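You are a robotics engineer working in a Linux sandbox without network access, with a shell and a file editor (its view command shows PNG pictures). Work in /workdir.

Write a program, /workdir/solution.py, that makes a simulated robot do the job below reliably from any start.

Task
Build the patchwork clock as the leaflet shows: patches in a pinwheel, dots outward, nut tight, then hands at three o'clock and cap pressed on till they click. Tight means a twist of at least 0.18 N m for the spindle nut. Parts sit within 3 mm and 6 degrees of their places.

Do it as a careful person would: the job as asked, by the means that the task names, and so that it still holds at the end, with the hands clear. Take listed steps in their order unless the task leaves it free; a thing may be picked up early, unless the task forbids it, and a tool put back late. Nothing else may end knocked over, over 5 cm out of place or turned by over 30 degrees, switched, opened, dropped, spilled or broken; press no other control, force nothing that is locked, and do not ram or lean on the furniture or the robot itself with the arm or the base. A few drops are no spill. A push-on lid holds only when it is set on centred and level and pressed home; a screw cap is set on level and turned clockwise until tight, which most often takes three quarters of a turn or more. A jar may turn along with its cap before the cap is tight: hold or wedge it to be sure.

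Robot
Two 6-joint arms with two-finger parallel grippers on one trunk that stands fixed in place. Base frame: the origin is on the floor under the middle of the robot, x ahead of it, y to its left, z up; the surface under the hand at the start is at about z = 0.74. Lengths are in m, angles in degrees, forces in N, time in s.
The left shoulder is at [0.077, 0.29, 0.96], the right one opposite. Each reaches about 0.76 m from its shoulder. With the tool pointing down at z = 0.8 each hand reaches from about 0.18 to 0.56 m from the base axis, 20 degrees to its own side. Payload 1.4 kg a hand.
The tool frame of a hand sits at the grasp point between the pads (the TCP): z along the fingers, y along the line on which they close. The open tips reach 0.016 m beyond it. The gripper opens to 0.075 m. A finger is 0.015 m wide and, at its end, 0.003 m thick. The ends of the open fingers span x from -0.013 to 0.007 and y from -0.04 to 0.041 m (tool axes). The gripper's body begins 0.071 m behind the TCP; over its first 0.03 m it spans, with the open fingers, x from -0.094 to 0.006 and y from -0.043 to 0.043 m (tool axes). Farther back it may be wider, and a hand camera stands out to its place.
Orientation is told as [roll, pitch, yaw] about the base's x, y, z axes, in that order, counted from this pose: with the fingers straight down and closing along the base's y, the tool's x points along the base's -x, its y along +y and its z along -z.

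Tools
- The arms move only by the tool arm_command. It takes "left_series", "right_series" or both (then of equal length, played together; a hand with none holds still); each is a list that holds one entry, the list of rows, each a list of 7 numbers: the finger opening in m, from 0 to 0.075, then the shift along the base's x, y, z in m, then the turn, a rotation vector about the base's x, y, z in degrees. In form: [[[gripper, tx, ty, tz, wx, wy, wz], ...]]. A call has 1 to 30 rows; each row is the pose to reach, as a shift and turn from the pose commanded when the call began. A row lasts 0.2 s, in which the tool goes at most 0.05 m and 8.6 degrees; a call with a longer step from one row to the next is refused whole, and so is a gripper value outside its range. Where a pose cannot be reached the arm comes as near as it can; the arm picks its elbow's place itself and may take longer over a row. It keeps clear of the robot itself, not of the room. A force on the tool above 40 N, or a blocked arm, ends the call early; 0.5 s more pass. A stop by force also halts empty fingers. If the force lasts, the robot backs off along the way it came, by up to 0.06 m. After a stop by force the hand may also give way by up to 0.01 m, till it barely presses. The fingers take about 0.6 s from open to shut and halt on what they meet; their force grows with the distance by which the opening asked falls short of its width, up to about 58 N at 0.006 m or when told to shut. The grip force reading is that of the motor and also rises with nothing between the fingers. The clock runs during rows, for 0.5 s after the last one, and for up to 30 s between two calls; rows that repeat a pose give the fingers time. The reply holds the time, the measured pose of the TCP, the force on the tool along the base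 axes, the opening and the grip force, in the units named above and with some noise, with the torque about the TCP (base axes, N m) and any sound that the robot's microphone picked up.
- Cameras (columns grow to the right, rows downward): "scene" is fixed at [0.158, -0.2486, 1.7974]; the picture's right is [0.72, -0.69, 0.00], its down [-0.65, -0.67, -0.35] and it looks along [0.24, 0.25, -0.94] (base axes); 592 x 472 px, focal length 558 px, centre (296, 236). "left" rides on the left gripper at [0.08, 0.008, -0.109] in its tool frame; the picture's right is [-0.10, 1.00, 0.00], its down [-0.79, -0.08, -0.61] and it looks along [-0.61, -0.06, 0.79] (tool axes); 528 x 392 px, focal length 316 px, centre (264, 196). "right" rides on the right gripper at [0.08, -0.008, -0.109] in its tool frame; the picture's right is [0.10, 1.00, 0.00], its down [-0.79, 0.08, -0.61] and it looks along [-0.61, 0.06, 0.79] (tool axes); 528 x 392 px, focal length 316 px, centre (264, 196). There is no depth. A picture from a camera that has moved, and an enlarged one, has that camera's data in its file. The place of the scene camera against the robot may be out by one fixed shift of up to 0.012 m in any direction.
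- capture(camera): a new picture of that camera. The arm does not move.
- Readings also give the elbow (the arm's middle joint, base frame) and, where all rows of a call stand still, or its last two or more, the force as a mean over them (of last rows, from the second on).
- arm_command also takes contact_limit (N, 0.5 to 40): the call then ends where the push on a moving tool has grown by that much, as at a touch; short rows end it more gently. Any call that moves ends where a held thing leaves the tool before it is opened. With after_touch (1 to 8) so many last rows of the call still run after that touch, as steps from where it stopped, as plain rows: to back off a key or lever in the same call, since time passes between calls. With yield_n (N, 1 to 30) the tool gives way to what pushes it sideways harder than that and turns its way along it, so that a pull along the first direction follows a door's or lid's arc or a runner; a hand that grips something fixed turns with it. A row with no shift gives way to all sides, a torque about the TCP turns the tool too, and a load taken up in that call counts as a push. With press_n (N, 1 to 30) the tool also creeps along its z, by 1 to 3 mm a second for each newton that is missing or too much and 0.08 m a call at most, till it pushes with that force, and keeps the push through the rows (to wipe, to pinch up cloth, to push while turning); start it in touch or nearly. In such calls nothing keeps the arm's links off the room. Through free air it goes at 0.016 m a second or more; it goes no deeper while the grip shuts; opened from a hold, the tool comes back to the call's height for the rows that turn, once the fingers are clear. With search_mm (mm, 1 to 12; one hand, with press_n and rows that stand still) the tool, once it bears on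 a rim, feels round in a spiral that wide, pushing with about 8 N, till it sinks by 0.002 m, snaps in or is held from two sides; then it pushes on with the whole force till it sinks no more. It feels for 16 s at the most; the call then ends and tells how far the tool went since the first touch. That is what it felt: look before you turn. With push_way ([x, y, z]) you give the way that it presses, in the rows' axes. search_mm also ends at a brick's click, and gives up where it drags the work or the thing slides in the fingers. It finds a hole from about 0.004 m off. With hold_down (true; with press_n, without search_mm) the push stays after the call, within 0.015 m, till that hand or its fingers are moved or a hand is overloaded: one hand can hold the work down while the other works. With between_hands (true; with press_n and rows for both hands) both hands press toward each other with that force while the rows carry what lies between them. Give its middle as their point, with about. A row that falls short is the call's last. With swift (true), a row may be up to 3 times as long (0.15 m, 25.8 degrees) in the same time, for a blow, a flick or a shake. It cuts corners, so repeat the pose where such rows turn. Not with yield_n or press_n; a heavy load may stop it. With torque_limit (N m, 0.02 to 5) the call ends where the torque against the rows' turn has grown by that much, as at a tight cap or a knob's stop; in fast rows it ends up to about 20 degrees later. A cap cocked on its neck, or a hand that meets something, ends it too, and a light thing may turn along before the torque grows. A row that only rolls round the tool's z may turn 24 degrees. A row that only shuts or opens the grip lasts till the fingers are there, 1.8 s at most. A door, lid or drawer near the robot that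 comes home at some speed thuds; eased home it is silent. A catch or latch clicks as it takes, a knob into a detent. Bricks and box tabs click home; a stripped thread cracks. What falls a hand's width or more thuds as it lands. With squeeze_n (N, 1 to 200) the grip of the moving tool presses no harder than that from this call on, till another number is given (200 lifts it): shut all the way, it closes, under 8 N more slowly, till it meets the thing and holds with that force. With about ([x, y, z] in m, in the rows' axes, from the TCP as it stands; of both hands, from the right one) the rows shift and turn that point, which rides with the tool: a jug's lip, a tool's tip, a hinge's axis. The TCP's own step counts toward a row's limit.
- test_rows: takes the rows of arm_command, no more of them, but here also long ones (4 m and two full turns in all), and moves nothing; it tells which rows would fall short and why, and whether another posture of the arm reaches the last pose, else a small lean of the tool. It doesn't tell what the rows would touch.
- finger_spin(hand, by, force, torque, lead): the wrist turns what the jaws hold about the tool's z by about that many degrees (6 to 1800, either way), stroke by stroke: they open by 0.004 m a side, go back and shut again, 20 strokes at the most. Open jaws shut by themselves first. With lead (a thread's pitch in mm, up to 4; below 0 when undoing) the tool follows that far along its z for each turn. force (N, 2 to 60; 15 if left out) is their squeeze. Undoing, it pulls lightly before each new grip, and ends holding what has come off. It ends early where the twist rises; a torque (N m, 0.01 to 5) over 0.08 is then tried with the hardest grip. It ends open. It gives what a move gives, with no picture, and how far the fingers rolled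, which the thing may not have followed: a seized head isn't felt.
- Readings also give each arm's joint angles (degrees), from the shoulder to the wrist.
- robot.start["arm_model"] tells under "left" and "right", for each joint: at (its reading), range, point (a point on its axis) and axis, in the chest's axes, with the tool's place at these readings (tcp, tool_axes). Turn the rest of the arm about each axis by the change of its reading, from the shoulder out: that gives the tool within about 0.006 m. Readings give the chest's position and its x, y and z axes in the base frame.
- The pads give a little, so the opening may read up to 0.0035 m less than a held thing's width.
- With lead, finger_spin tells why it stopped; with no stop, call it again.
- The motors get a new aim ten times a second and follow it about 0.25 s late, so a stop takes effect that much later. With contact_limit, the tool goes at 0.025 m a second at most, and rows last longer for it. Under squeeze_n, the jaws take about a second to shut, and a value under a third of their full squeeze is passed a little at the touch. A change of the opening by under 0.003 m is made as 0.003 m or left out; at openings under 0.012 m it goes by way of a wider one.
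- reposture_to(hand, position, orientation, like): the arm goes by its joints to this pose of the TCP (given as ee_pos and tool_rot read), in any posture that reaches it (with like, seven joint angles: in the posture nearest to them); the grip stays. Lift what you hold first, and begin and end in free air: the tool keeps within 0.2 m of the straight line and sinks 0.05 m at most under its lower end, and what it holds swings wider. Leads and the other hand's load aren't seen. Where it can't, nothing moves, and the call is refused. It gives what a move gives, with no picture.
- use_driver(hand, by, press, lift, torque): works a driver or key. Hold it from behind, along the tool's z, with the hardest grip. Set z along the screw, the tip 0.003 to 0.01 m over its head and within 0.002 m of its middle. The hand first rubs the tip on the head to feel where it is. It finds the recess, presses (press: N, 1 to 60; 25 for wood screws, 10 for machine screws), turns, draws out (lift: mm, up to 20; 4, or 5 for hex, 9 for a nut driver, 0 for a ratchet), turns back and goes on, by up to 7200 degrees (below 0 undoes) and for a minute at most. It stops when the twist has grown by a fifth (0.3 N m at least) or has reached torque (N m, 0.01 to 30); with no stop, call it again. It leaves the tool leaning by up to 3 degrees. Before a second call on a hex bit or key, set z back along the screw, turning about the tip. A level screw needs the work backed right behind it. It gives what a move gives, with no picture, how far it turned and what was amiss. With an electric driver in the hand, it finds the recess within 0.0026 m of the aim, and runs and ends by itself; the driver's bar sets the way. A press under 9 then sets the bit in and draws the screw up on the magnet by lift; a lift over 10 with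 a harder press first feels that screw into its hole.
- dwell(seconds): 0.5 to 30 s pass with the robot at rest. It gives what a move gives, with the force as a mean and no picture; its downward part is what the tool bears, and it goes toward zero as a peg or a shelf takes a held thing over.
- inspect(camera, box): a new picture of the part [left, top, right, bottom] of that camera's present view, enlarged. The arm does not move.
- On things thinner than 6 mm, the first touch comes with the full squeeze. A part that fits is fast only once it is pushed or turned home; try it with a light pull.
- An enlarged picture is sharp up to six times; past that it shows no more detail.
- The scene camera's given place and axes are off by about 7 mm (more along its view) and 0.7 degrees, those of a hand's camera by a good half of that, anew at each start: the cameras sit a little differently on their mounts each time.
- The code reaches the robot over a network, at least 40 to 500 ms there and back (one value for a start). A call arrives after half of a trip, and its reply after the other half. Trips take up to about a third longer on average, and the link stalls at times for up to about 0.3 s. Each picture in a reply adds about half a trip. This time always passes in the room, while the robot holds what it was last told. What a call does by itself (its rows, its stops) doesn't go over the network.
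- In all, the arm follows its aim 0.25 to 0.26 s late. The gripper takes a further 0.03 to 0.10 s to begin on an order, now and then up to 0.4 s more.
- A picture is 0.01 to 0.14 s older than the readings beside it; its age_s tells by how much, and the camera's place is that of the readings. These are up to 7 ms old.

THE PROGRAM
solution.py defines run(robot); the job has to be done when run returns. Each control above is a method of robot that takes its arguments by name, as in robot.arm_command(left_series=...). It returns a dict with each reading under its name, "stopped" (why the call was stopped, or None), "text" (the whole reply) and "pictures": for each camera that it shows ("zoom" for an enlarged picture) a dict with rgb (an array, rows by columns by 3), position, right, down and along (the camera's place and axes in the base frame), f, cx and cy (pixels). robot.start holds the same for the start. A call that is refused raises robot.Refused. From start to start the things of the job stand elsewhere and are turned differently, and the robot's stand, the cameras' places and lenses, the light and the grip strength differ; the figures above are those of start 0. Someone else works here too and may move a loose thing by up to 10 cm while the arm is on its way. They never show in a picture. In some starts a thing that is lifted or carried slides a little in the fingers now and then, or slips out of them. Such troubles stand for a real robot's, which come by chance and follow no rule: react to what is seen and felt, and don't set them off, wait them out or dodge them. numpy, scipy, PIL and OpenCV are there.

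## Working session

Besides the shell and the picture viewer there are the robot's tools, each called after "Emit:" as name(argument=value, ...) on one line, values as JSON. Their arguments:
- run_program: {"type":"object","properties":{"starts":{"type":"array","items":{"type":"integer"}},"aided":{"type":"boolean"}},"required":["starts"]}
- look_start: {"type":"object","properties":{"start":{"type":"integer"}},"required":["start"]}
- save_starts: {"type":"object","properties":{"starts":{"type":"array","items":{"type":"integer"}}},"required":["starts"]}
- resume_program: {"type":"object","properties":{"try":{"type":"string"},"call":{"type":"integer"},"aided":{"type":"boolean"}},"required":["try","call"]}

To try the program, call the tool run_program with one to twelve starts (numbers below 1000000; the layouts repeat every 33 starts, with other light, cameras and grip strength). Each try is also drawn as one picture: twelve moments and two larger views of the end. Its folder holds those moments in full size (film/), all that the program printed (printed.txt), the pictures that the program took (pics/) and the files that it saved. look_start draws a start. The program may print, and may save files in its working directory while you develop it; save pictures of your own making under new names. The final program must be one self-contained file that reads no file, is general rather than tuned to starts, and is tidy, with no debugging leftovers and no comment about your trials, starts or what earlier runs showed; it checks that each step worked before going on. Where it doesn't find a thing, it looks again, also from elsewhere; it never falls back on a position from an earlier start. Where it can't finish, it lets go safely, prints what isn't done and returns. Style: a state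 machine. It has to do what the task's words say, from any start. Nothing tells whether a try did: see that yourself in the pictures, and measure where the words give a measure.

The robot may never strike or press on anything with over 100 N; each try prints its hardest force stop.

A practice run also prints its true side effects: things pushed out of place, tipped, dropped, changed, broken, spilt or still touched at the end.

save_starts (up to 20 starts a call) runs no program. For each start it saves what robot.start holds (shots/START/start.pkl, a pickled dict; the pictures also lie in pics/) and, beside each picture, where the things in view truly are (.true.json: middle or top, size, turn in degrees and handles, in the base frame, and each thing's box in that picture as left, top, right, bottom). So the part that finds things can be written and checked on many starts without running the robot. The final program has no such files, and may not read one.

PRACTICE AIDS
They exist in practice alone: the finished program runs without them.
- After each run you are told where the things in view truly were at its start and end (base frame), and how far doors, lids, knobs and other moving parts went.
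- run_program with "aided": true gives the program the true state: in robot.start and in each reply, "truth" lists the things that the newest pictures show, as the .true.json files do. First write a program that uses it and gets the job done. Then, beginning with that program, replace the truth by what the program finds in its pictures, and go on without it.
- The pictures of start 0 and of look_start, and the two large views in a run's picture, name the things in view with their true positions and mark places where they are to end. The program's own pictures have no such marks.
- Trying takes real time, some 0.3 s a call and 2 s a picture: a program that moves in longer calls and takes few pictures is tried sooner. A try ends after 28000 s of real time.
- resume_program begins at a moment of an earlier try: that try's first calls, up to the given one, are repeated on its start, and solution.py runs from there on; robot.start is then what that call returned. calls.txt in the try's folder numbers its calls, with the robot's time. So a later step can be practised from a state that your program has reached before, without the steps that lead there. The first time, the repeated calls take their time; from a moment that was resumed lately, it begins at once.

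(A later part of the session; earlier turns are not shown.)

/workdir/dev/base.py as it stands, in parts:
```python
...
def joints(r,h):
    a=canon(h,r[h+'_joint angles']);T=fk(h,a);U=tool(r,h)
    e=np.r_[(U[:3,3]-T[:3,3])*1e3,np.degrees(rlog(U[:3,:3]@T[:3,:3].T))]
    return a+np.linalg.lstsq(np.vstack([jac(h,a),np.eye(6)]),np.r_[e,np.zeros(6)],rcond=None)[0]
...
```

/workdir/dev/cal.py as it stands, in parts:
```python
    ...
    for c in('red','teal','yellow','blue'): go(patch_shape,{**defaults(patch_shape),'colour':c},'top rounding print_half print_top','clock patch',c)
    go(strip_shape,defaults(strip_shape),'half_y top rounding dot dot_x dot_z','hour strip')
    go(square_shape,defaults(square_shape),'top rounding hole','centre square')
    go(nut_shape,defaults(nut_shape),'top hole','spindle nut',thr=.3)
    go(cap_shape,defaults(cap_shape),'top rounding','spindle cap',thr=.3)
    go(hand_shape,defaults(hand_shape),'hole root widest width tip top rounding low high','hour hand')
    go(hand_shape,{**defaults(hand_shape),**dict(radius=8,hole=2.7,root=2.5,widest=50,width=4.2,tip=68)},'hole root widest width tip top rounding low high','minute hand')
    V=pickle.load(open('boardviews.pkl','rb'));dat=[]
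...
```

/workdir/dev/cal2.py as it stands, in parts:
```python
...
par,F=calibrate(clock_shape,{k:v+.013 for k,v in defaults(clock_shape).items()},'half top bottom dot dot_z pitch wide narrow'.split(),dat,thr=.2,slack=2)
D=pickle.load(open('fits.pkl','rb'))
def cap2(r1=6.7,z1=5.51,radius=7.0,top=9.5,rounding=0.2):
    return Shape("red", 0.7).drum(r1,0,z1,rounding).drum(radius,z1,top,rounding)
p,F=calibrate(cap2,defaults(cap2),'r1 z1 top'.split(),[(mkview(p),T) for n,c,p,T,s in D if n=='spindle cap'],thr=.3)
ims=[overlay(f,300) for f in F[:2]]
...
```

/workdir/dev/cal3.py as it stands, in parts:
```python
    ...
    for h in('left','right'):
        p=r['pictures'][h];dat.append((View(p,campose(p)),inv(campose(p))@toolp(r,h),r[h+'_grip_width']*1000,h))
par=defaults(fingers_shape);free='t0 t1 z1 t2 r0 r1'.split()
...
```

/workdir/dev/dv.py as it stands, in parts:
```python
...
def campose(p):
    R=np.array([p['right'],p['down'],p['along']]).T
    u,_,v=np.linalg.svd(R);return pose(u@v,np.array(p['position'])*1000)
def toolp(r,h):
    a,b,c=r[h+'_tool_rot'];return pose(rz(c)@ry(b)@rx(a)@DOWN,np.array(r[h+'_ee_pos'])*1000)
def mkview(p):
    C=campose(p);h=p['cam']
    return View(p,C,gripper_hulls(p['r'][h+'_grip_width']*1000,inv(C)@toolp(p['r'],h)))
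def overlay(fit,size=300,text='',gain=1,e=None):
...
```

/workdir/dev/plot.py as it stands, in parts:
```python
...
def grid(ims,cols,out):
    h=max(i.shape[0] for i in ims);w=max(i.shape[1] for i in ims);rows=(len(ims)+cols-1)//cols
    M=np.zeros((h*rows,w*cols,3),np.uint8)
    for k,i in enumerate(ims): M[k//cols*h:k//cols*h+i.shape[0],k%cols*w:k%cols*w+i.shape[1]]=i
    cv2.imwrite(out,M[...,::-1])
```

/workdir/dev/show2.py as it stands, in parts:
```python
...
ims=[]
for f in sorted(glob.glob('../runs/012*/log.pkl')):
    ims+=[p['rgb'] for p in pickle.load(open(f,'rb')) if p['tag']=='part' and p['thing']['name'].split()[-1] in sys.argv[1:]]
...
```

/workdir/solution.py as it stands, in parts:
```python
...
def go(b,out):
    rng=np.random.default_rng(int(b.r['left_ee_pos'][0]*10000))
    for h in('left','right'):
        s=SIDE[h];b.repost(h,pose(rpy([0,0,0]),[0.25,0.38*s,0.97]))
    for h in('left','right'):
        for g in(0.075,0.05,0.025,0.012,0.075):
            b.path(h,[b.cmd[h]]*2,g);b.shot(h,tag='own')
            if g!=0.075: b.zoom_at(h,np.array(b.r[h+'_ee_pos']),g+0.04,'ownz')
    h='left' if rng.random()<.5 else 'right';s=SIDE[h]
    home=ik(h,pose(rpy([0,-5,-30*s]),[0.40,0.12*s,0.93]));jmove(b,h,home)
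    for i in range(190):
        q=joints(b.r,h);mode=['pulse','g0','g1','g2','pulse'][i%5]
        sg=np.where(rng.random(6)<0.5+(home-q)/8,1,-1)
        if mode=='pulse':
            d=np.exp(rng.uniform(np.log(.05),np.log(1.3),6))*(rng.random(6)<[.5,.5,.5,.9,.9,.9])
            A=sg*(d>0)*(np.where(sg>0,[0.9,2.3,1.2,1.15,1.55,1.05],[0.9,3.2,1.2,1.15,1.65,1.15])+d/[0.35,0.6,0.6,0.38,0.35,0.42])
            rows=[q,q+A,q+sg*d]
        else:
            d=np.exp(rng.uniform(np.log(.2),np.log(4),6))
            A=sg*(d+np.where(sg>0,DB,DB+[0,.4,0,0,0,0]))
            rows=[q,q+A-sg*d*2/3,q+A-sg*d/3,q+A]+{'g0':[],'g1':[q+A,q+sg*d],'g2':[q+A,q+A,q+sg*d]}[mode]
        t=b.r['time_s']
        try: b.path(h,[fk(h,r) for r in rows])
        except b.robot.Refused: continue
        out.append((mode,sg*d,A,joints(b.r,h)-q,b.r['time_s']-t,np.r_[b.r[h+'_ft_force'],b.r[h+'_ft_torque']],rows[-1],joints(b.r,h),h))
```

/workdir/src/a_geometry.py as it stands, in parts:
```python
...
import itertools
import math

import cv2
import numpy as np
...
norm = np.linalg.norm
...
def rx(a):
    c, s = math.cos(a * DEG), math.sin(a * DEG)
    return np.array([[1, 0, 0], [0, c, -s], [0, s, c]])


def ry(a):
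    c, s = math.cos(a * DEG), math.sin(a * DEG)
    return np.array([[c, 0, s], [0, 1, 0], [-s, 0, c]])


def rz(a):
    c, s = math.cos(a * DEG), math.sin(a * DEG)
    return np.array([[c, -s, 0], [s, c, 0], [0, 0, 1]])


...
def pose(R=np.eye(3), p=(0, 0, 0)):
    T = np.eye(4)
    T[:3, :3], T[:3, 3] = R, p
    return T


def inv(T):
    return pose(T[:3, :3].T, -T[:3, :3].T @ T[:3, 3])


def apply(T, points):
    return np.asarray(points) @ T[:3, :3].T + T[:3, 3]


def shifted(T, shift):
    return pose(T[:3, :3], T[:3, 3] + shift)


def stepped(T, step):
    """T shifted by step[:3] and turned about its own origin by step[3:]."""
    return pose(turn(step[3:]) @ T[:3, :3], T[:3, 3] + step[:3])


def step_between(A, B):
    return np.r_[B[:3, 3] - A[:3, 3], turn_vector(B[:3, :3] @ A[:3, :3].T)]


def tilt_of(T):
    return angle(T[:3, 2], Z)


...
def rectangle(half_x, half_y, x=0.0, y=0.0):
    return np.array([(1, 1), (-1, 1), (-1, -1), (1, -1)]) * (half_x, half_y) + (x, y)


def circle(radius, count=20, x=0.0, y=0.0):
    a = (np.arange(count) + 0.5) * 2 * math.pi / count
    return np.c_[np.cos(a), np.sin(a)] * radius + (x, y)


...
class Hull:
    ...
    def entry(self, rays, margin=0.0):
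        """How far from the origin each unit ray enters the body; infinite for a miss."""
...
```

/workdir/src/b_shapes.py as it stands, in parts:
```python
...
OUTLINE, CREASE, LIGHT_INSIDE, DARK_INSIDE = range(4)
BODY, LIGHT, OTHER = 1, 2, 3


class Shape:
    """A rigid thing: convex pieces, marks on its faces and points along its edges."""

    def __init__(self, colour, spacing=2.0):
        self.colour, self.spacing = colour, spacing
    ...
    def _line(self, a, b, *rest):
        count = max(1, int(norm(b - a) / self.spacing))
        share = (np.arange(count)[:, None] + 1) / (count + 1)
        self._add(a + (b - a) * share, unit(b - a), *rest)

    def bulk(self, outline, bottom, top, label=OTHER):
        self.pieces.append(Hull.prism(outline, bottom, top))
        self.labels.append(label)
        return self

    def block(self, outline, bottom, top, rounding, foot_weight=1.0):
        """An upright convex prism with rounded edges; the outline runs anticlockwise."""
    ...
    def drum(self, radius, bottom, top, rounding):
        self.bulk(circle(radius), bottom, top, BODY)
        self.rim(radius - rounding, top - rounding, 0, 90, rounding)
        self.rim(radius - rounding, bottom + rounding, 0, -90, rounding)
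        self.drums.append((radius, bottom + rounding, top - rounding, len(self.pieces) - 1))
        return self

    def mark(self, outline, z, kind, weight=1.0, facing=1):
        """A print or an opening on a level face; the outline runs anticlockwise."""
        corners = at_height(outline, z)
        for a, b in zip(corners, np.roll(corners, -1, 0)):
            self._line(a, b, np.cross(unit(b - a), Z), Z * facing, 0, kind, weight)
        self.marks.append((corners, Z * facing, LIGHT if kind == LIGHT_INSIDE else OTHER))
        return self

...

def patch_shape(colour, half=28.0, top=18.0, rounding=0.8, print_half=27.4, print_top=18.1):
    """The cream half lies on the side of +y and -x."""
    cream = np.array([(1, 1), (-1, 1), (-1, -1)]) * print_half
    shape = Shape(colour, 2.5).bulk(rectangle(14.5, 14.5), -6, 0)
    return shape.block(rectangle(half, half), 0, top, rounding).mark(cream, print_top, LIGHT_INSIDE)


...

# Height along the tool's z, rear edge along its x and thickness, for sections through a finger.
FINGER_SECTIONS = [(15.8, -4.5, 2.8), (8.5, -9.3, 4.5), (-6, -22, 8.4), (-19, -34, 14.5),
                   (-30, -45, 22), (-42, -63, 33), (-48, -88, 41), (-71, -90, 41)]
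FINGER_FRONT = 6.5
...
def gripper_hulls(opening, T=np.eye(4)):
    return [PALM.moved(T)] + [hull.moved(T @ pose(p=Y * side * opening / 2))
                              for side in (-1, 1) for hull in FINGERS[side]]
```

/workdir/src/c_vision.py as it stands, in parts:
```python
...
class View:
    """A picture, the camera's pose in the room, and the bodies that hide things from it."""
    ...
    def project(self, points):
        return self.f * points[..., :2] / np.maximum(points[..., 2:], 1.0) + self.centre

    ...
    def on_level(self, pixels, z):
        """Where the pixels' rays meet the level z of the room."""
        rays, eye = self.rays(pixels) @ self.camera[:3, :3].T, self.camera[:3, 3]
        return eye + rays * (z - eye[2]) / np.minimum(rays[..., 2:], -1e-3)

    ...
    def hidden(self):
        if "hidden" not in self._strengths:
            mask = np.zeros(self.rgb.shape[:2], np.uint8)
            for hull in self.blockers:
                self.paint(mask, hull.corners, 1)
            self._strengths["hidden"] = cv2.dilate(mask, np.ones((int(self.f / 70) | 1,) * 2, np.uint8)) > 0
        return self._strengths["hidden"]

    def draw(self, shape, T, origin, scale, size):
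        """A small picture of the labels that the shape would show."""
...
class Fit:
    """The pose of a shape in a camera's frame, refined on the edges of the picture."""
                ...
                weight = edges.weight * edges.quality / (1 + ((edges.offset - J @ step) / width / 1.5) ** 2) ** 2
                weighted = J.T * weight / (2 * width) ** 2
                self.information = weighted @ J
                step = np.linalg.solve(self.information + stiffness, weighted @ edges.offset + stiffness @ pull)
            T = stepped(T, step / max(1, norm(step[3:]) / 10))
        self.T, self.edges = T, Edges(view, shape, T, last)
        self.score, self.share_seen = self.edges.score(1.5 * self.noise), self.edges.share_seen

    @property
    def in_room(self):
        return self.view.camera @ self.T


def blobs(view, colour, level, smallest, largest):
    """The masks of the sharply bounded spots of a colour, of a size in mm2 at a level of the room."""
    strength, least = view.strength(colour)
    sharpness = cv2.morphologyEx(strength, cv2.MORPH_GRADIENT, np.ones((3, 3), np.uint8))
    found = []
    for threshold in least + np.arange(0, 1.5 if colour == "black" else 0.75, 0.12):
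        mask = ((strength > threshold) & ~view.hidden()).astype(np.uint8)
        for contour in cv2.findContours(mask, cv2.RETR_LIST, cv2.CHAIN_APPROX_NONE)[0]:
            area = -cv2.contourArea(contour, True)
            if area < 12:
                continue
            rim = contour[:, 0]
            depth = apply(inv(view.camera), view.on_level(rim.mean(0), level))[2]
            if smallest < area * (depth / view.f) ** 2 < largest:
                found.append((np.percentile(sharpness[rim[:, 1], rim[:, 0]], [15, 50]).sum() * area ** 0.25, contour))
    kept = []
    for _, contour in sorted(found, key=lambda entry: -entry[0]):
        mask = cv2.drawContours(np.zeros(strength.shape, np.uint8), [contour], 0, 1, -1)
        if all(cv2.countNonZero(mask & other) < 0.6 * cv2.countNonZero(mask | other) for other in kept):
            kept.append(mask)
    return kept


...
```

View /workdir/dev/m1.png

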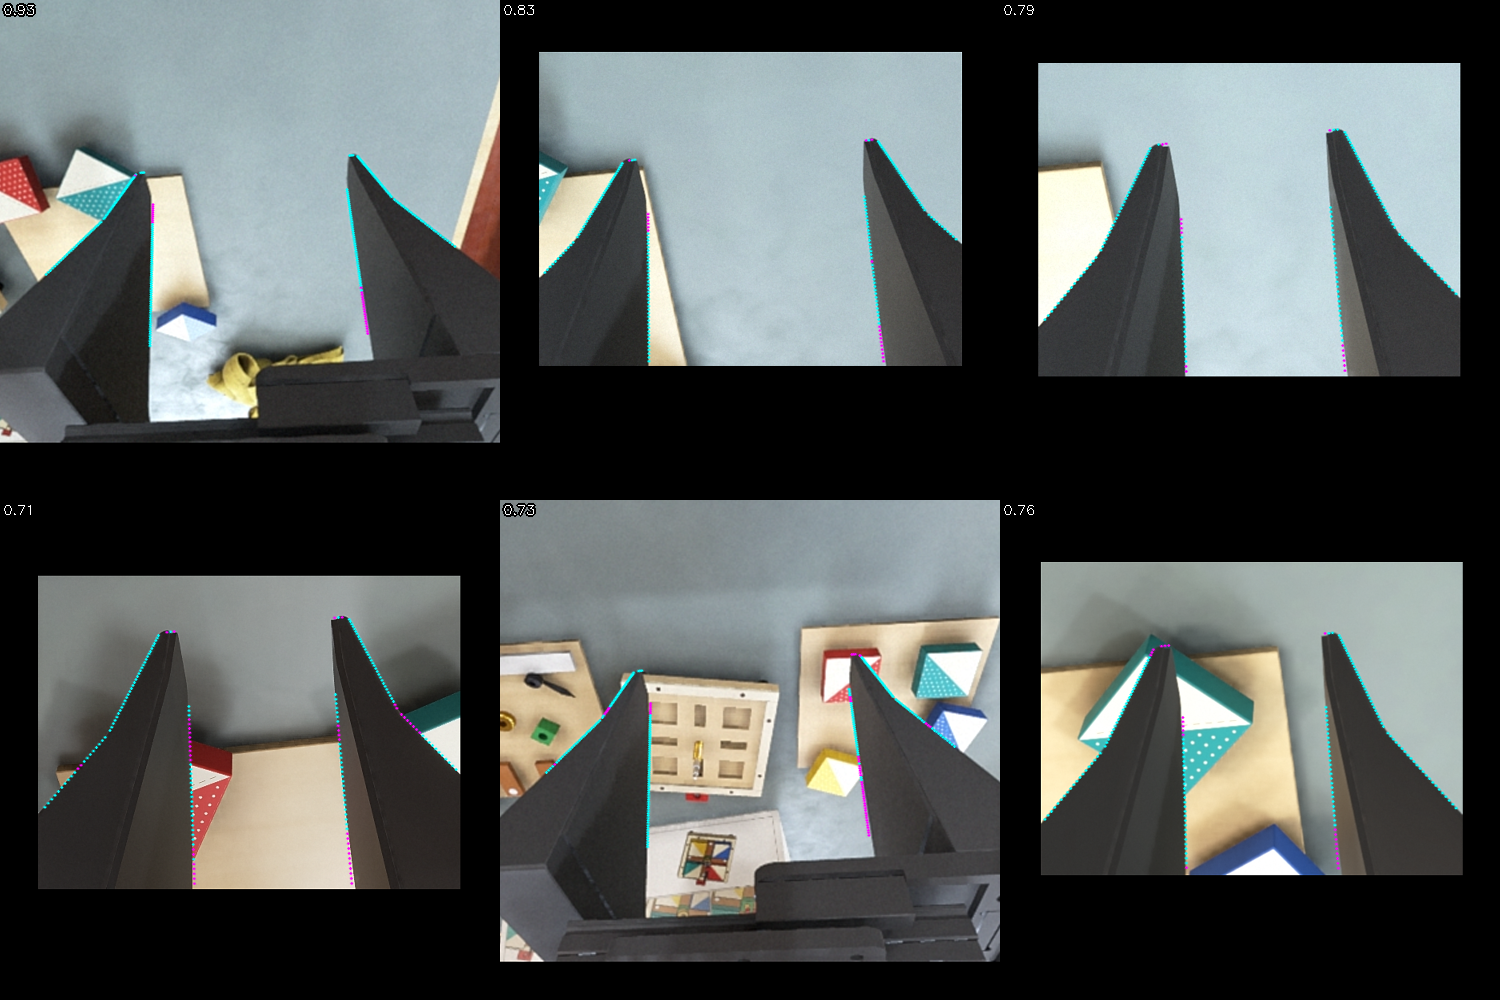

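```bash
cd /workdir && python3 - <<'E'
s=open('src/b_shapes.py').read()
a=s.index('def patch_shape');b=s.index('# Height along the tool')
s=s[:a]+'''def patch_shape(colour):
    """The cream half lies on the side of +y and -x."""
    shape = Shape(colour, 2.5).bulk(rectangle(14.5, 14.5), -6, 0).block(rectangle(28, 28), 0, 18, 1.1)
    return shape.mark(rectangle(27, 27)[:3], 18.25, LIGHT_INSIDE)


def strip_shape():
    """The dot lies toward +x."""
    shape = Shape("brown").bulk(rectangle(14.5, 5.5), -6, 0).block(rectangle(28, 11.3), 0, 8.1, 1.2)
    return shape.mark(circle(5.05, 20, 19), 8.5, LIGHT_INSIDE)


def square_shape():
    shape = Shape("green", 1.3).block(rectangle(11.5, 11.5), 0, 18, 0.8)
    return shape.mark(circle(5.76), 18, DARK_INSIDE, 0.6).mark(circle(5.76), 0, DARK_INSIDE, 0.6, -1)


def nut_shape():
    shape = Shape("brass", 1.0).drum(12.6, 0, 9, 0.6)
    return shape.mark(circle(5.44, 30), 9, CREASE, 1.5).mark(circle(5.44, 30), 0, CREASE, 1.5, -1)


def cap_shape():
    return Shape("red", 0.7).drum(7, 0, 10.4, 0.1).mark(circle(1.9, 12), 0, DARK_INSIDE, 1, -1)


def hand_shape(radius, hole, widest, width, tip):
    """The blade leaves the foot of the hub toward +x."""
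    blade = [(radius - 2, 2.9), (radius - 2, -2.9), (widest, -width), (tip, 0), (widest, width)]
    shape = Shape("black", 1.0).block(np.array(blade), 0, 1.8, 0).drum(radius, 0, 9, 0.7)
    return shape.mark(circle(hole), 9, CREASE, 0.8).mark(circle(hole), 0, CREASE, 0.8, -1)


def clock_shape():
    """The origin is at the spindle's foot, and x points to twelve o'clock."""
    shape = Shape("wood", 5.0).bulk(rectangle(12, 15, 94), -12, -6)
    shape.bulk(circle(5, 8), 0, 28.5).bulk(circle(3.2, 8), 28.5, SPINDLE_TOP)
    shape.block(rectangle(82.1, 82.1), -12, 4.5, 0.8, 0.3)
    for quarter in range(4):
        R = rz(90 * quarter)[:2, :2].T
        shape.mark(rectangle(15.25, 15.25, PITCH, PITCH) @ R, 0, DARK_INSIDE, 0.8)
        shape.mark(rectangle(15.25, 6.2, PITCH) @ R, 0, DARK_INSIDE, 0.8)
    for x, y, z in RIM_DOTS:
        shape.mark(circle(2.45, 10, x, y), z, DARK_INSIDE, 2)
    return shape


def fingers_shape(opening):
    """The outlines of the fingers that their own camera sees, in the tool's frame."""
    shape = Shape("black", 0.8)
    lines = [((6.5, 2.66, 14), (6.5, 7.41, -12.55), Y, 1), ((6.5, 7.41, -12.55), (6.5, 16.77, -35), Y, 0.5),
             ((-7.38, 0, 14), (-37.73, 0, -30), -Y, 0.3), ((5.5, 0, 15.8), (5.5, 2.45, 15.8), X, 8)]
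    for mirror, (a, b, out, weight) in itertools.product([(1, 1, 1), (1, -1, 1)], lines):
        shape.line((a + Y * opening / 2) * mirror, (b + Y * opening / 2) * mirror, out * mirror, X, 0,
                   DARK_INSIDE, weight)
    return shape


'''+s[b:]
s=s.replace('_line(','line(')
s=s.replace('''BODY, LIGHT, OTHER = 1, 2, 3
''','''BODY, LIGHT, OTHER = 1, 2, 3
TABLE = 740.0
CLOCK_FLOOR = TABLE + 30
PITCH = 40.5
SPINDLE_TOP = 55.0
RIM_DOTS = np.array([rz(90 * quarter) @ (76, 43.88 * side, 4.45) for quarter in range(4) for side in (-1, 1)])
''')
s=s.replace('''[(15.8, -4.5, 2.8), (8.5, -9.3, 4.5), (-6, -22, 8.4), (-19, -34, 14.5),
                   (-30, -45, 22), (-42, -63, 33), (-48, -88, 41), (-71, -90, 41)]''','''[(15.8, -5, 2.7), (-12.5, -28, 7.8), (-30, -45, 15.5), (-42, -63, 23), (-48, -88, 36),
                   (-71, -90, 41)]''')
open('src/b_shapes.py','w').write(s)

s=open('src/c_vision.py').read()
a=s.index('def blobs(')
s=s[:a]+'''def spots(view, colour, level, smallest, largest):
    """The places, at a level of the room, of the sharply bounded spots of a colour and a size in mm2."""
    strength, least = view.strength(colour)
    sharpness = cv2.morphologyEx(strength, cv2.MORPH_GRADIENT, np.ones((3, 3), np.uint8)) * ~view.hidden()
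    found = []
    for threshold in least + np.arange(0, 1.5 if colour == "black" else 0.75, 0.12):
        mask = ((strength > threshold) & ~view.hidden()).astype(np.uint8)
        for contour in cv2.findContours(mask, cv2.RETR_LIST, cv2.CHAIN_APPROX_NONE)[0]:
            area, rim = -cv2.contourArea(contour, True), contour[:, 0]
            if area > 12:
                place = view.on_level(rim.mean(0), level)
                if smallest < area * (apply(inv(view.camera), place)[2] / view.f) ** 2 < largest:
                    found.append((np.percentile(sharpness[rim[:, 1], rim[:, 0]], [20, 50]).mean(), place))
    kept = []
    for clearness, place in sorted(found, key=lambda entry: -entry[0]):
        if clearness > 0.12 and all(norm(place - other) > 18 for other in kept):
            kept.append(place)
    return kept


def guesses(view, shape, place, rotations):
    """For each rotation, the pose near a place of the room whose outline fits best; the likeliest first."""
    size, centre = 48, shape.middle
    place = apply(inv(view.camera), place)
    scale = size * place[2] / (view.f * 1.15 * shape.span)
    origin = view.project(place) - size / 2 / scale
    crop = np.c_[np.eye(2) * 3 * scale, 1 + 3 * (size / 2 - origin * scale)]
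    strength, least = view.strength(shape.colour)
    strength = cv2.warpAffine(strength, crop, (6 * size, 6 * size), borderMode=cv2.BORDER_REPLICATE)
    seen = cv2.warpAffine((~view.hidden()).astype(np.uint8), crop, (6 * size, 6 * size))
    slope_y, slope_x = np.gradient(cv2.GaussianBlur(strength, (0, 0), 1))
    steepness = np.hypot(slope_x, slope_y)
    gain = seen * (cv2.dilate(strength, np.ones((7, 7))) > least) * steepness / (steepness ** 2 + 0.04 ** 2)
    field = -np.gradient(slope_x * gain, axis=1) - np.gradient(slope_y * gain, axis=0)
    field = cv2.GaussianBlur(cv2.resize(field, (2 * size, 2 * size), interpolation=cv2.INTER_AREA), (0, 0), 0.6)
    found = []
    for R in rotations:
        R = view.camera[:3, :3].T @ R
        T = pose(R, place - R @ centre)
        drawn = (view.draw(shape, T, origin - 1 / (3 * scale), 3 * scale, 3 * size) == BODY).astype(np.float32)
        drawn = cv2.resize(drawn, (size, size), interpolation=cv2.INTER_AREA)
        _, match, _, at = cv2.minMaxLoc(cv2.matchTemplate(field, drawn, cv2.TM_CCORR))
        shift = np.r_[(np.array(at) - size / 2) / scale * place[2] / view.f, 0]
        found.append((match / (np.hypot(*np.gradient(drawn)).sum() + 1) ** 0.6, shifted(T, shift)))
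    return [T for _, T in sorted(found, key=lambda entry: -entry[0])]
'''
open('src/c_vision.py','w').write(s)
s=open('src/b_shapes.py').read()
s=s.replace('''    @property
    def corners(self):
        return np.vstack([piece.corners for piece in self.pieces])
''','''    @cached_property
    def corners(self):
        return np.vstack([piece.corners for piece in self.pieces])

    @cached_property
    def middle(self):
        return (self.corners.min(0) + self.corners.max(0)) / 2

    @cached_property
    def span(self):
        return norm(np.ptp(self.corners, axis=0))
''')
open('src/b_shapes.py','w').write(s)
s=open('src/a_geometry.py').read()
s=s.replace('import math\n','import math\nfrom functools import cached_property\n')
open('src/a_geometry.py','w').write(s)
E
cd dev; cat > t8.py <<'E'
from dv import *
SH={'hour strip':strip_shape(),'centre square':square_shape(),'spindle nut':nut_shape(),'spindle cap':cap_shape(),'hour hand':hand_shape(9,3.84,32.7,6.5,46.5),'minute hand':hand_shape(8,2.86,49.2,4,69)}
ims={};out=[];rng=np.random.default_rng(0)
for f in sorted(glob.glob('../runs/012*/log.pkl')):
    L=[p for p in pickle.load(open(f,'rb')) if p['tag']=='part']
    for i,p in enumerate(L):
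        t=p['thing'];n=t['name'];sh=SH.get(n) or patch_shape(['red','teal','yellow','blue'][i]);v=mkview(p);t0=time.time()
        P=np.array(t['centre'])*1000;A=np.prod(sorted(t['size'])[1:])*1e6
        B=sorted([m for m in spots(v,sh.colour,P[2],A*.1,A*2.5) if norm(m-P)<40],key=lambda m:norm(m-P)) or [P]
        rots=[rz(y) for y in range(0,360,10)] if 'spindle' not in n else [np.eye(3)]
        if 'hand' in n: rots=[r@a for r in rots for a in [rx(a) for a in(0,40,-40,90,-90)]+[ry(20),ry(-25)]]
        F=[Fit(v,sh,T,3) for T in guesses(v,sh,B[0],rots)[:6 if 'hand' in n else 3]]
        b=max(F,key=lambda f:f.score);k=n.split()[-1]
        ims.setdefault(k,[]).append((b.score,overlay(b,250,f"t{tilt_of(b.in_room):.0f}/{t['tilt']} z{apply(b.in_room,sh.middle)[2]-P[2]:.0f} {time.time()-t0:.1f}s #{F.index(b)}",.6 if k=='hand' else 1),tilt_of(b.in_room)-t['tilt']))
        out.append((n,sh.colour,p,b.T,b.score))
pickle.dump(out,open('fits.pkl','wb'))
for k in ims: print(k,' '.join(f'{s:.2f}/{t:.0f}' for s,_,t in sorted(ims[k],key=lambda x:x[0])))
grid([i for k in ims for s,i,_ in sorted(ims[k],key=lambda x:x[0])[:6 if k in('hand','patch','strip') else 2]],6,'m1.png')
E
python3 t8.py
```

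```text
patch 0.41/12 0.46/2 0.49/1 0.58/-3 0.62/2 0.69/0 0.69/6 0.70/-1 0.71/1 0.73/1 0.74/1 0.74/2 0.78/1 0.79/1 0.80/2 0.81/0 0.81/1 0.81/2 0.82/2 0.83/1 0.83/1 0.84/2 0.84/1 0.84/6 0.84/-1 0.85/1 0.85/-2 0.86/2 0.88/5 0.89/2 0.92/1 0.94/1
strip 0.41/6 0.59/8 0.78/5 0.78/1 0.84/1 0.86/3 0.87/2 0.88/4 0.88/2 0.89/3 0.89/6 0.89/5 0.90/4 0.90/2 0.91/4 0.91/5 0.92/3 0.92/1 0.92/5 0.92/4 0.92/2 0.93/1 0.93/1 0.93/3 0.93/5 0.93/5 0.94/5 0.94/2 0.94/2 0.94/4 0.94/1 0.94/3
square 0.47/3 0.57/3 0.68/3 0.68/5 0.69/3 0.69/5 0.80/2 0.91/4
nut 0.62/2 0.63/3 0.63/6 0.63/3 0.65/5 0.65/4 0.65/6 0.65/0
hand 0.45/-3 0.50/-25 0.61/1 0.62/3 0.71/2 0.72/-6 0.73/-7 0.74/1 0.77/-3 0.78/1 0.81/1 0.82/-3 0.82/-5 0.83/-1 0.84/4 0.84/2 0.85/-1 0.85/-1 0.88/4 0.88/3 0.88/5 0.89/-2 0.91/5 0.91/5 0.91/1 0.92/1 0.92/6 0.93/3 0.93/2 0.94/5 0.94/-7 0.95/5
cap 0.58/2 0.61/3 0.62/2 0.64/3 0.66/2 0.70/4 0.73/5 0.76/3
```

View /workdir/dev/m1.png

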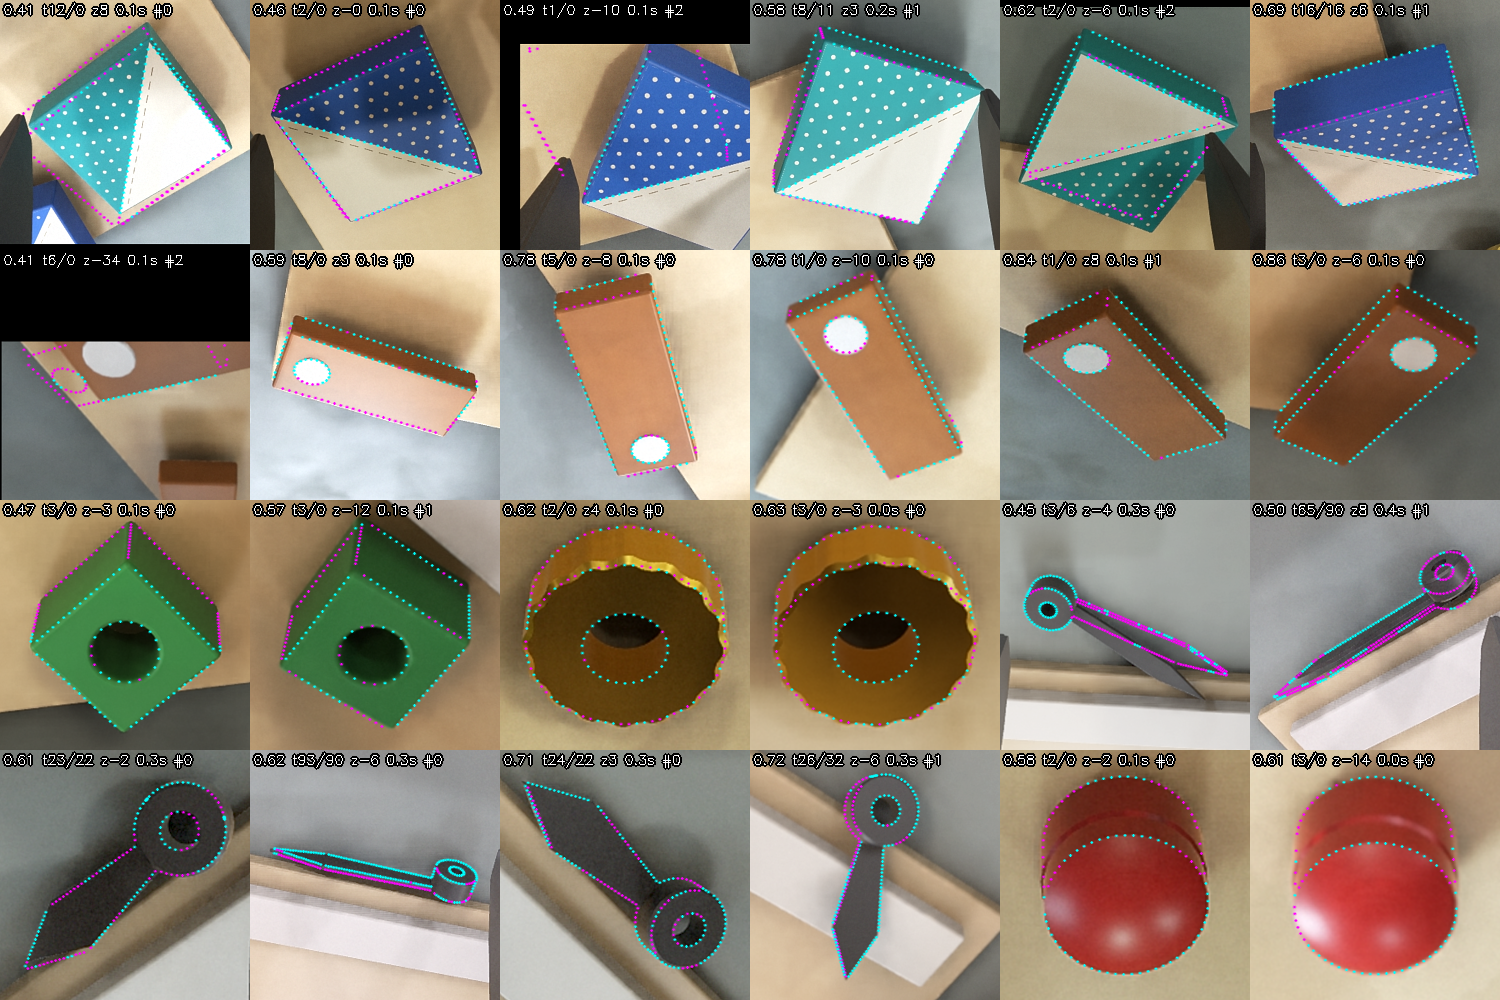

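```bash
cd /workdir && cat > src/d_arm.py <<'E'
from c_vision import *  #DEV


# ---------------------------------------------------------------- the arms

LOWEST = np.array([-120, -80, 24, -85, -85, -115])
HIGHEST = np.array([120, 112, 168, 85, 85, 115])
# The lead that keeps a joint sliding, and the least one-row pulse that moves it; forward, then backward.
FRICTION = np.array([[0.55, 1.6, 0.85, 1.4, 1.3, 0.9], [0.55, 2.0, 1.2, 1.35, 1.3, 0.95]])
BREAKAWAY = np.array([[0.9, 2.5, 1.3, 1.4, 1.6, 1.1], [0.9, 3.1, 1.5, 1.3, 1.6, 1.1]])
PULSE_GAIN = np.array([0.55, 0.85, 0.85, 0.45, 0.5, 0.55])
STIFFNESS = np.array([80, 80, 80, 10, 10, 10]) * DEG
WIDE_OPEN = 75.0


class Trouble(Exception):
    """A step did not work."""


def linkage(side, q):
    """A point on each joint's axis, the axes, and the tool's pose."""
    R1 = rz(q[0])
    R2 = R1 @ ry(q[1])
    R3 = R2 @ ry(q[2] - 90)
    R4 = R3 @ ry(q[3] - 90)
    R5 = R4 @ rx(q[4])
    R = R5 @ rz(q[5]) @ DOWN
    points = np.cumsum([(60, 300 * side, 960), R1[:, 0] * 20, R2[:, 2] * 264, R3 @ (245, 0, 60),
                        R4[:, 2] * -74, (0, 0, 0), R @ (44, 0, 166.3)], axis=0)
    return points[:6], np.array([Z, R1[:, 1], R1[:, 1], R1[:, 1], R4[:, 0], R5[:, 2]]), pose(R, points[6])


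def forward(side, q):
    return linkage(side, q)[2]


def inverse(side, T):
    """The joint angles that give a pose of the tool, or None if it is too far away."""
    upper, fore = 264, math.hypot(245, 60)
    wrist = T[:3, 3] - T[:3, :3] @ (44, 0, 166.3) - (60, 300 * side, 960)
    swing = math.atan2(wrist[1], wrist[0]) / DEG
    M = rz(-swing) @ T[:3, :3] @ DOWN
    pitch = math.atan2(M[0, 2], M[2, 2])
    out, up = math.hypot(*wrist[:2]) + 74 * math.sin(pitch) - 20, wrist[2] + 74 * math.cos(pitch)
    bend = (out ** 2 + up ** 2 - upper ** 2 - fore ** 2) / (2 * upper * fore)
    if abs(bend) > 1:
        return None
    bend = math.acos(bend)
    shoulder = math.atan2(out, up) - math.atan2(fore * math.sin(bend), upper + fore * math.cos(bend))
    elbow = bend + math.atan2(60, 245)
    return np.array([swing * DEG, shoulder, elbow, pitch + math.pi - shoulder - elbow,
                     math.atan2(-M[1, 2], math.hypot(M[1, 0], M[1, 1])), math.atan2(M[1, 0], M[1, 1])]) / DEG


def jacobian(side, q, point):
    points, axes, _ = linkage(side, q)
    return np.c_[np.cross(axes, point - points) * DEG, axes].T


def camera_pose(picture):
    u, _, v = np.linalg.svd(np.array([picture["right"], picture["down"], picture["along"]]).T)
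    return pose(u @ v, np.array(picture["position"]) * 1000)


class Arm:
    """One arm, steered joint by joint so that each joint's friction can be allowed for."""

    def __init__(self, robot, name):
        self.robot, self.name, self.side = robot, name, 1 if name == "left" else -1
        self.friction, self.breakaway = FRICTION.copy(), BREAKAWAY.copy()
        self.offsets, self.opening, self.clicked = np.zeros(6), WIDE_OPEN, False
        self._read(robot.start)
        self.aim, self.first_picture = self.q, robot.start["pictures"][name]
        self.mount = inv(self.tool) @ camera_pose(self.first_picture)
        self.rest = inverse(self.side, pose(DOWN, (250, 400 * self.side, 970)))

    def _read(self, reply):
        def reading(key):
            return np.array(reply[f"{self.name}_{key}"], float)

        roll, pitch, yaw = reading("tool_rot")
        T = pose(rz(yaw) @ ry(pitch) @ rx(roll) @ DOWN, reading("ee_pos") * 1000)
        q = (np.delete(reading("joint angles"), 2) - (0, 0, 0, 0, 90, 0)) * (-self.side, 1, 1, 1, self.side, self.side)
        J = jacobian(self.side, q, T[:3, 3])
        self.q = q + np.linalg.solve(J.T @ J + 4 * np.eye(6), J.T @ step_between(forward(self.side, q), T))
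        self.width, self.force, self.torque = 1000 * float(reading("grip_width")), reading("ft_force"), reading("ft_torque")
        self.clicked |= "click" in reply["text"].lower()
        heard(self, reply)  #DEV

    @property
    def tool(self):
        return self.tool_at(self.q)

    @property
    def camera(self):
        return self.tool @ self.mount

    def tool_at(self, q):
        return forward(self.side, q + self.offsets)

    def joints_for(self, T):
        q = inverse(self.side, T)
        if q is None or (q - self.offsets < LOWEST).any() or (q - self.offsets > HIGHEST).any():
            return None
        return q - self.offsets

    def jacobian(self, point):
        return jacobian(self.side, self.q + self.offsets, point)

    def lead_for(self, point, force, torque=(0, 0, 0)):
        """How far the joints' aims must lead for a force (N) and a torque (N m) at a point."""
        return self.jacobian(point).T @ np.r_[np.asarray(force) / 1000 / DEG, torque] / STIFFNESS

    def drag(self, direction):
        return np.where(direction > 0, *self.friction) * np.clip(direction / 0.03, -1, 1)

    def synchronise(self):
        """Aims the arm at where it stands, so that the aim is known."""
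        T = forward(self.side, self.q)
        R = T[:3, :3] @ DOWN
        angles = [math.atan2(R[2, 1], R[2, 2]) / DEG, -math.asin(R[2, 0]) / DEG, math.atan2(R[1, 0], R[0, 0]) / DEG]
        self.aim = self.q
        self._read(self.robot.reposture_to(hand=self.name, position=(T[:3, 3] / 1000).tolist(), orientation=angles))

    def spaced(self, start, targets, pace=44.0, turn_pace=7.8):
        """The targets, with rows put between them so that none is too long."""
        rows = []
        for target in targets:
            step = np.abs(target - start).max() / 15
            for q in (start, target):
                speed = jacobian(self.side, q, forward(self.side, q)[:3, 3]) @ (target - start)
                step = max(step, norm(speed[:3]) / pace, norm(speed[3:]) / turn_pace)
            rows += list(np.linspace(start, target, int(step) + 2)[1:])
            start = target
        return rows

    def play(self, aims, **options):
        """Aims the joints at each of the given angles in turn, a row each."""
        aims = self.spaced(self.aim, np.clip(aims, LOWEST - 3, HIGHEST + 3))
        while aims:
            start, rows = forward(self.side, self.aim), []
            while aims and len(rows) < 30 and not (rows and norm(rows[-1][4:]) > 165):
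                self.aim = aims.pop(0)
                step = step_between(start, forward(self.side, self.aim))
                rows.append([self.opening / 1000, *(step[:3] / 1000).tolist(), *step[3:].tolist()])
            reply = self.robot.arm_command(**{f"{self.name}_series": [rows]}, **options)
            self._read(reply)
            if reply["stopped"]:
                self.synchronise()
                raise Trouble(f"the {self.name} arm was stopped: {reply['stopped']}")

    def glide(self, targets, pace=30.0, free=True):
        """Moves through joint targets with a lead against friction, which moves in free air refine."""
        path = np.array(self.spaced(self.q, targets, pace, 6.5))
        steps = np.diff(path, axis=0, prepend=[self.q])
        aims = [q + self.drag(step) for q, step in zip(path, steps)]
        self.play([self.q + 0.7 * self.drag(steps[0])] + aims + [aims[-1], path[-1]])
        if free:
            for joint in np.flatnonzero(np.abs(steps[-3:].sum(0)) * (np.abs(steps[-1]) > 0.1) > 1):
                way = int(steps[-1, joint] < 0)
                self.friction[way, joint] += 0.25 * np.clip((path[-1] - self.q)[joint] * (1 - 2 * way), -0.6, 0.6)
            self.friction = np.clip(self.friction, 0.4 * FRICTION, 1.8 * FRICTION)

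    def line_to(self, T, pace=12.0, free=True):
        start = self.tool
        step = step_between(start, T)
        shares = np.linspace(0, 1, int(max(norm(step[:3]) / pace, norm(step[3:]) / 6)) + 2)[1:]
        path = [inverse(self.side, stepped(start, step * share)) for share in shares]
        if any(q is None for q in path):
            raise Trouble("a straight move is out of reach")
        self.glide([q - self.offsets for q in path], pace * 1.2, free)

    def nudge(self, change, free=True):
        """Moves joints by less than their dead bands, with a pulse of one row."""
        start, sign = self.q, np.sign(change) * (np.abs(change) > 0.025)
        self.play([start, start + sign * (np.where(sign > 0, *self.breakaway) + np.abs(change) / PULSE_GAIN),
                   start + change])
        if free:
            for joint in np.flatnonzero(sign):
                short = (start + change - self.q)[joint] * sign[joint] / PULSE_GAIN[joint]
                self.breakaway[int(sign[joint] < 0), joint] += 0.5 * np.clip(short, -0.6, 0.6)
            self.breakaway = np.clip(self.breakaway, 0.5 * BREAKAWAY, 1.9 * BREAKAWAY)

    def correct(self, point, error, tolerance, free=True):
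        """Moves a point that rides with the tool by a small step, with the finest joints that will do."""
        J, wanted = self.jacobian(point) / tolerance[:, None], error / tolerance
        for joints in ([3, 4], [3, 4, 5], [0, 3, 4, 5], [1, 3, 4], [1, 3, 4, 5], [0, 1, 3, 4, 5], list(range(6))):
            change, A = np.zeros(6), J[:, joints]
            change[joints] = np.linalg.solve(A.T @ A + 0.01 * np.eye(len(joints)), A.T @ wanted)
            if np.abs(J @ change - wanted).max() < 0.85:
                break
        if np.abs(change).max() > 1.5:
            self.glide([self.q + change], 8, free)
        else:
            self.nudge(change, free)

    def open_to(self, opening):
        self.opening = min(opening, WIDE_OPEN)
        self.play([self.q] * 3)

    def grip(self, squeeze):
        self.opening = 0.0
        self.play([self.q] * 7, squeeze_n=squeeze)

    def _view(self, picture):
        return View(picture, self.camera, gripper_hulls(self.width, inv(self.mount)))

    def look(self):
        return self._view(self.robot.capture(camera=self.name)["pictures"][self.name])

    def zoom(self, points, margin):
        """An enlarged picture that holds some points of the room and a margin round them."""
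        full, points = self.first_picture, apply(inv(self.camera), points)
        centre = np.array([full["cx"], full["cy"]])
        pixels = full["f"] * points[:, :2] / np.maximum(points[:, 2:], 1) + centre
        half = np.ptp(pixels, axis=0) / 2 + margin * full["f"] / max(points[:, 2].mean(), 1)
        half = centre * np.clip((half / centre).max(), 1 / 6, 1)
        middle = np.clip((pixels.min(0) + pixels.max(0)) / 2, half, 2 * centre - half)
        box = [round(value) for value in (*(middle - half), *(middle + half))]
        return self._view(self.robot.inspect(camera=self.name, box=box)["pictures"]["zoom"])
E
cd dev && cat > t11.py <<'E'
from dv import *
import json
for s in range(33):
    T={}
    for c in('scene','left','right'):
        for t in json.load(open(f'/workdir/shots/{s}/pics/000_{c}.true.json'))['things']: T[t['name']]=t
    g=lambda n:(np.array(T[n]['centre'][:2])*1000).astype(int).tolist()+[int(T[n]['yaw'])+90] if n in T else None
    c=g('clock board')
    if c: 
        p=np.array(c[:2])-12*rz(c[2])[:2,0]
        print(s,c,int(norm(p-(60,300))),int(norm(p-(60,-300))),g('patch board'),g('clock parts board'),g('clock leaflet'))
ims=[]
for f in sorted(glob.glob('../runs/012*/log.pkl'))[:4]:
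    L=[p for p in pickle.load(open(f,'rb')) if p['tag']=='survey']
    ims+=[L[1]['rgb'],L[5]['rgb'],L[6]['rgb']]
grid(ims,3,'m1.png')
E
python3 t11.py
```

```text
0 [452, 96, -2] 431 549 [464, 317, 0] [480, -130, 0] None
1 [443, -9, 1] 482 471 [465, 215, 0] [480, -230, 0] None
2 [457, 50, 0] 459 520 [465, 265, 0] [480, -180, 0] None
3 [504, 44, -9] 501 553 [465, 265, 0] [480, -180, 0] None
4 [506, 156, 0] 457 629 [515, 365, 0] [521, -81, -3] None
5 [497, 107, -2] 466 588 [515, 315, 0] None None
6 [510, 55, -3] 501 564 [519, 268, 1] None None
7 [490, 52, 8] 486 545 [515, 265, 0] [530, -180, 0] None
8 [450, 156, -3] 404 592 [465, 365, 0] [480, -80, 0] None
9 [479, 61, 3] 472 543 [465, 265, 0] [480, -180, 0] None
10 [455, -2, 5] 488 484 [454, 221, 7] [480, -230, 0] None
11 [460, 47, 3] 463 520 [444, 264, -9] [480, -180, 0] None
12 [450, 50, -1] 453 515 [456, 262, -5] [480, -180, 0] None
13 [441, 57, 2] 442 513 [465, 265, 0] [484, -191, 4] None
14 [476, 39, -1] 480 527 [465, 265, 0] [487, -199, -2] None
15 [493, 7, 5] 513 520 [515, 215, 0] [526, -221, -3] None
16 [504, -6, 0] 529 522 [498, 222, 2] None None
17 [469, 95, 0] 446 560 [465, 315, 0] None None
18 [457, 107, 179] 452 576 [445, 313, 3] [480, -128, -1] None
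19 [460, -10, -1] 496 484 [465, 215, 0] [480, -230, 0] None
20 [457, -50, 0] 520 459 [465, 165, 0] [483, -277, -4] None
21 [444, 50, 2] 448 510 [465, 265, 0] [480, -180, 0] None
22 [475, 41, -2] 478 528 [465, 265, 0] [480, -180, 0] None
23 [389, 48, -5] 404 471 [469, 265, 2] [480, -180, 0] None
24 [544, 46, 1] 536 585 [515, 265, 0] [530, -180, 0] None
25 [506, 98, 7] 479 587 [515, 315, 0] [530, -130, 0] None
26 [462, -4, -1] 494 489 [465, 215, 0] [480, -230, 0] None
27 [508, 42, 2] 506 553 [515, 265, 0] [530, -180, 0] None
28 [507, 100, 0] 478 590 [515, 322, 0] None None
29 [391, 44, 172] 428 484 [465, 265, 0] [480, -180, 0] None
30 [492, 50, 176] 509 564 [465, 265, 0] [482, -178, 2] None
31 [541, 38, 4] 537 577 [515, 265, 0] None None
32 [474, 96, -1] 450 564 [449, 316, -5] [480, -124, 2] None
```

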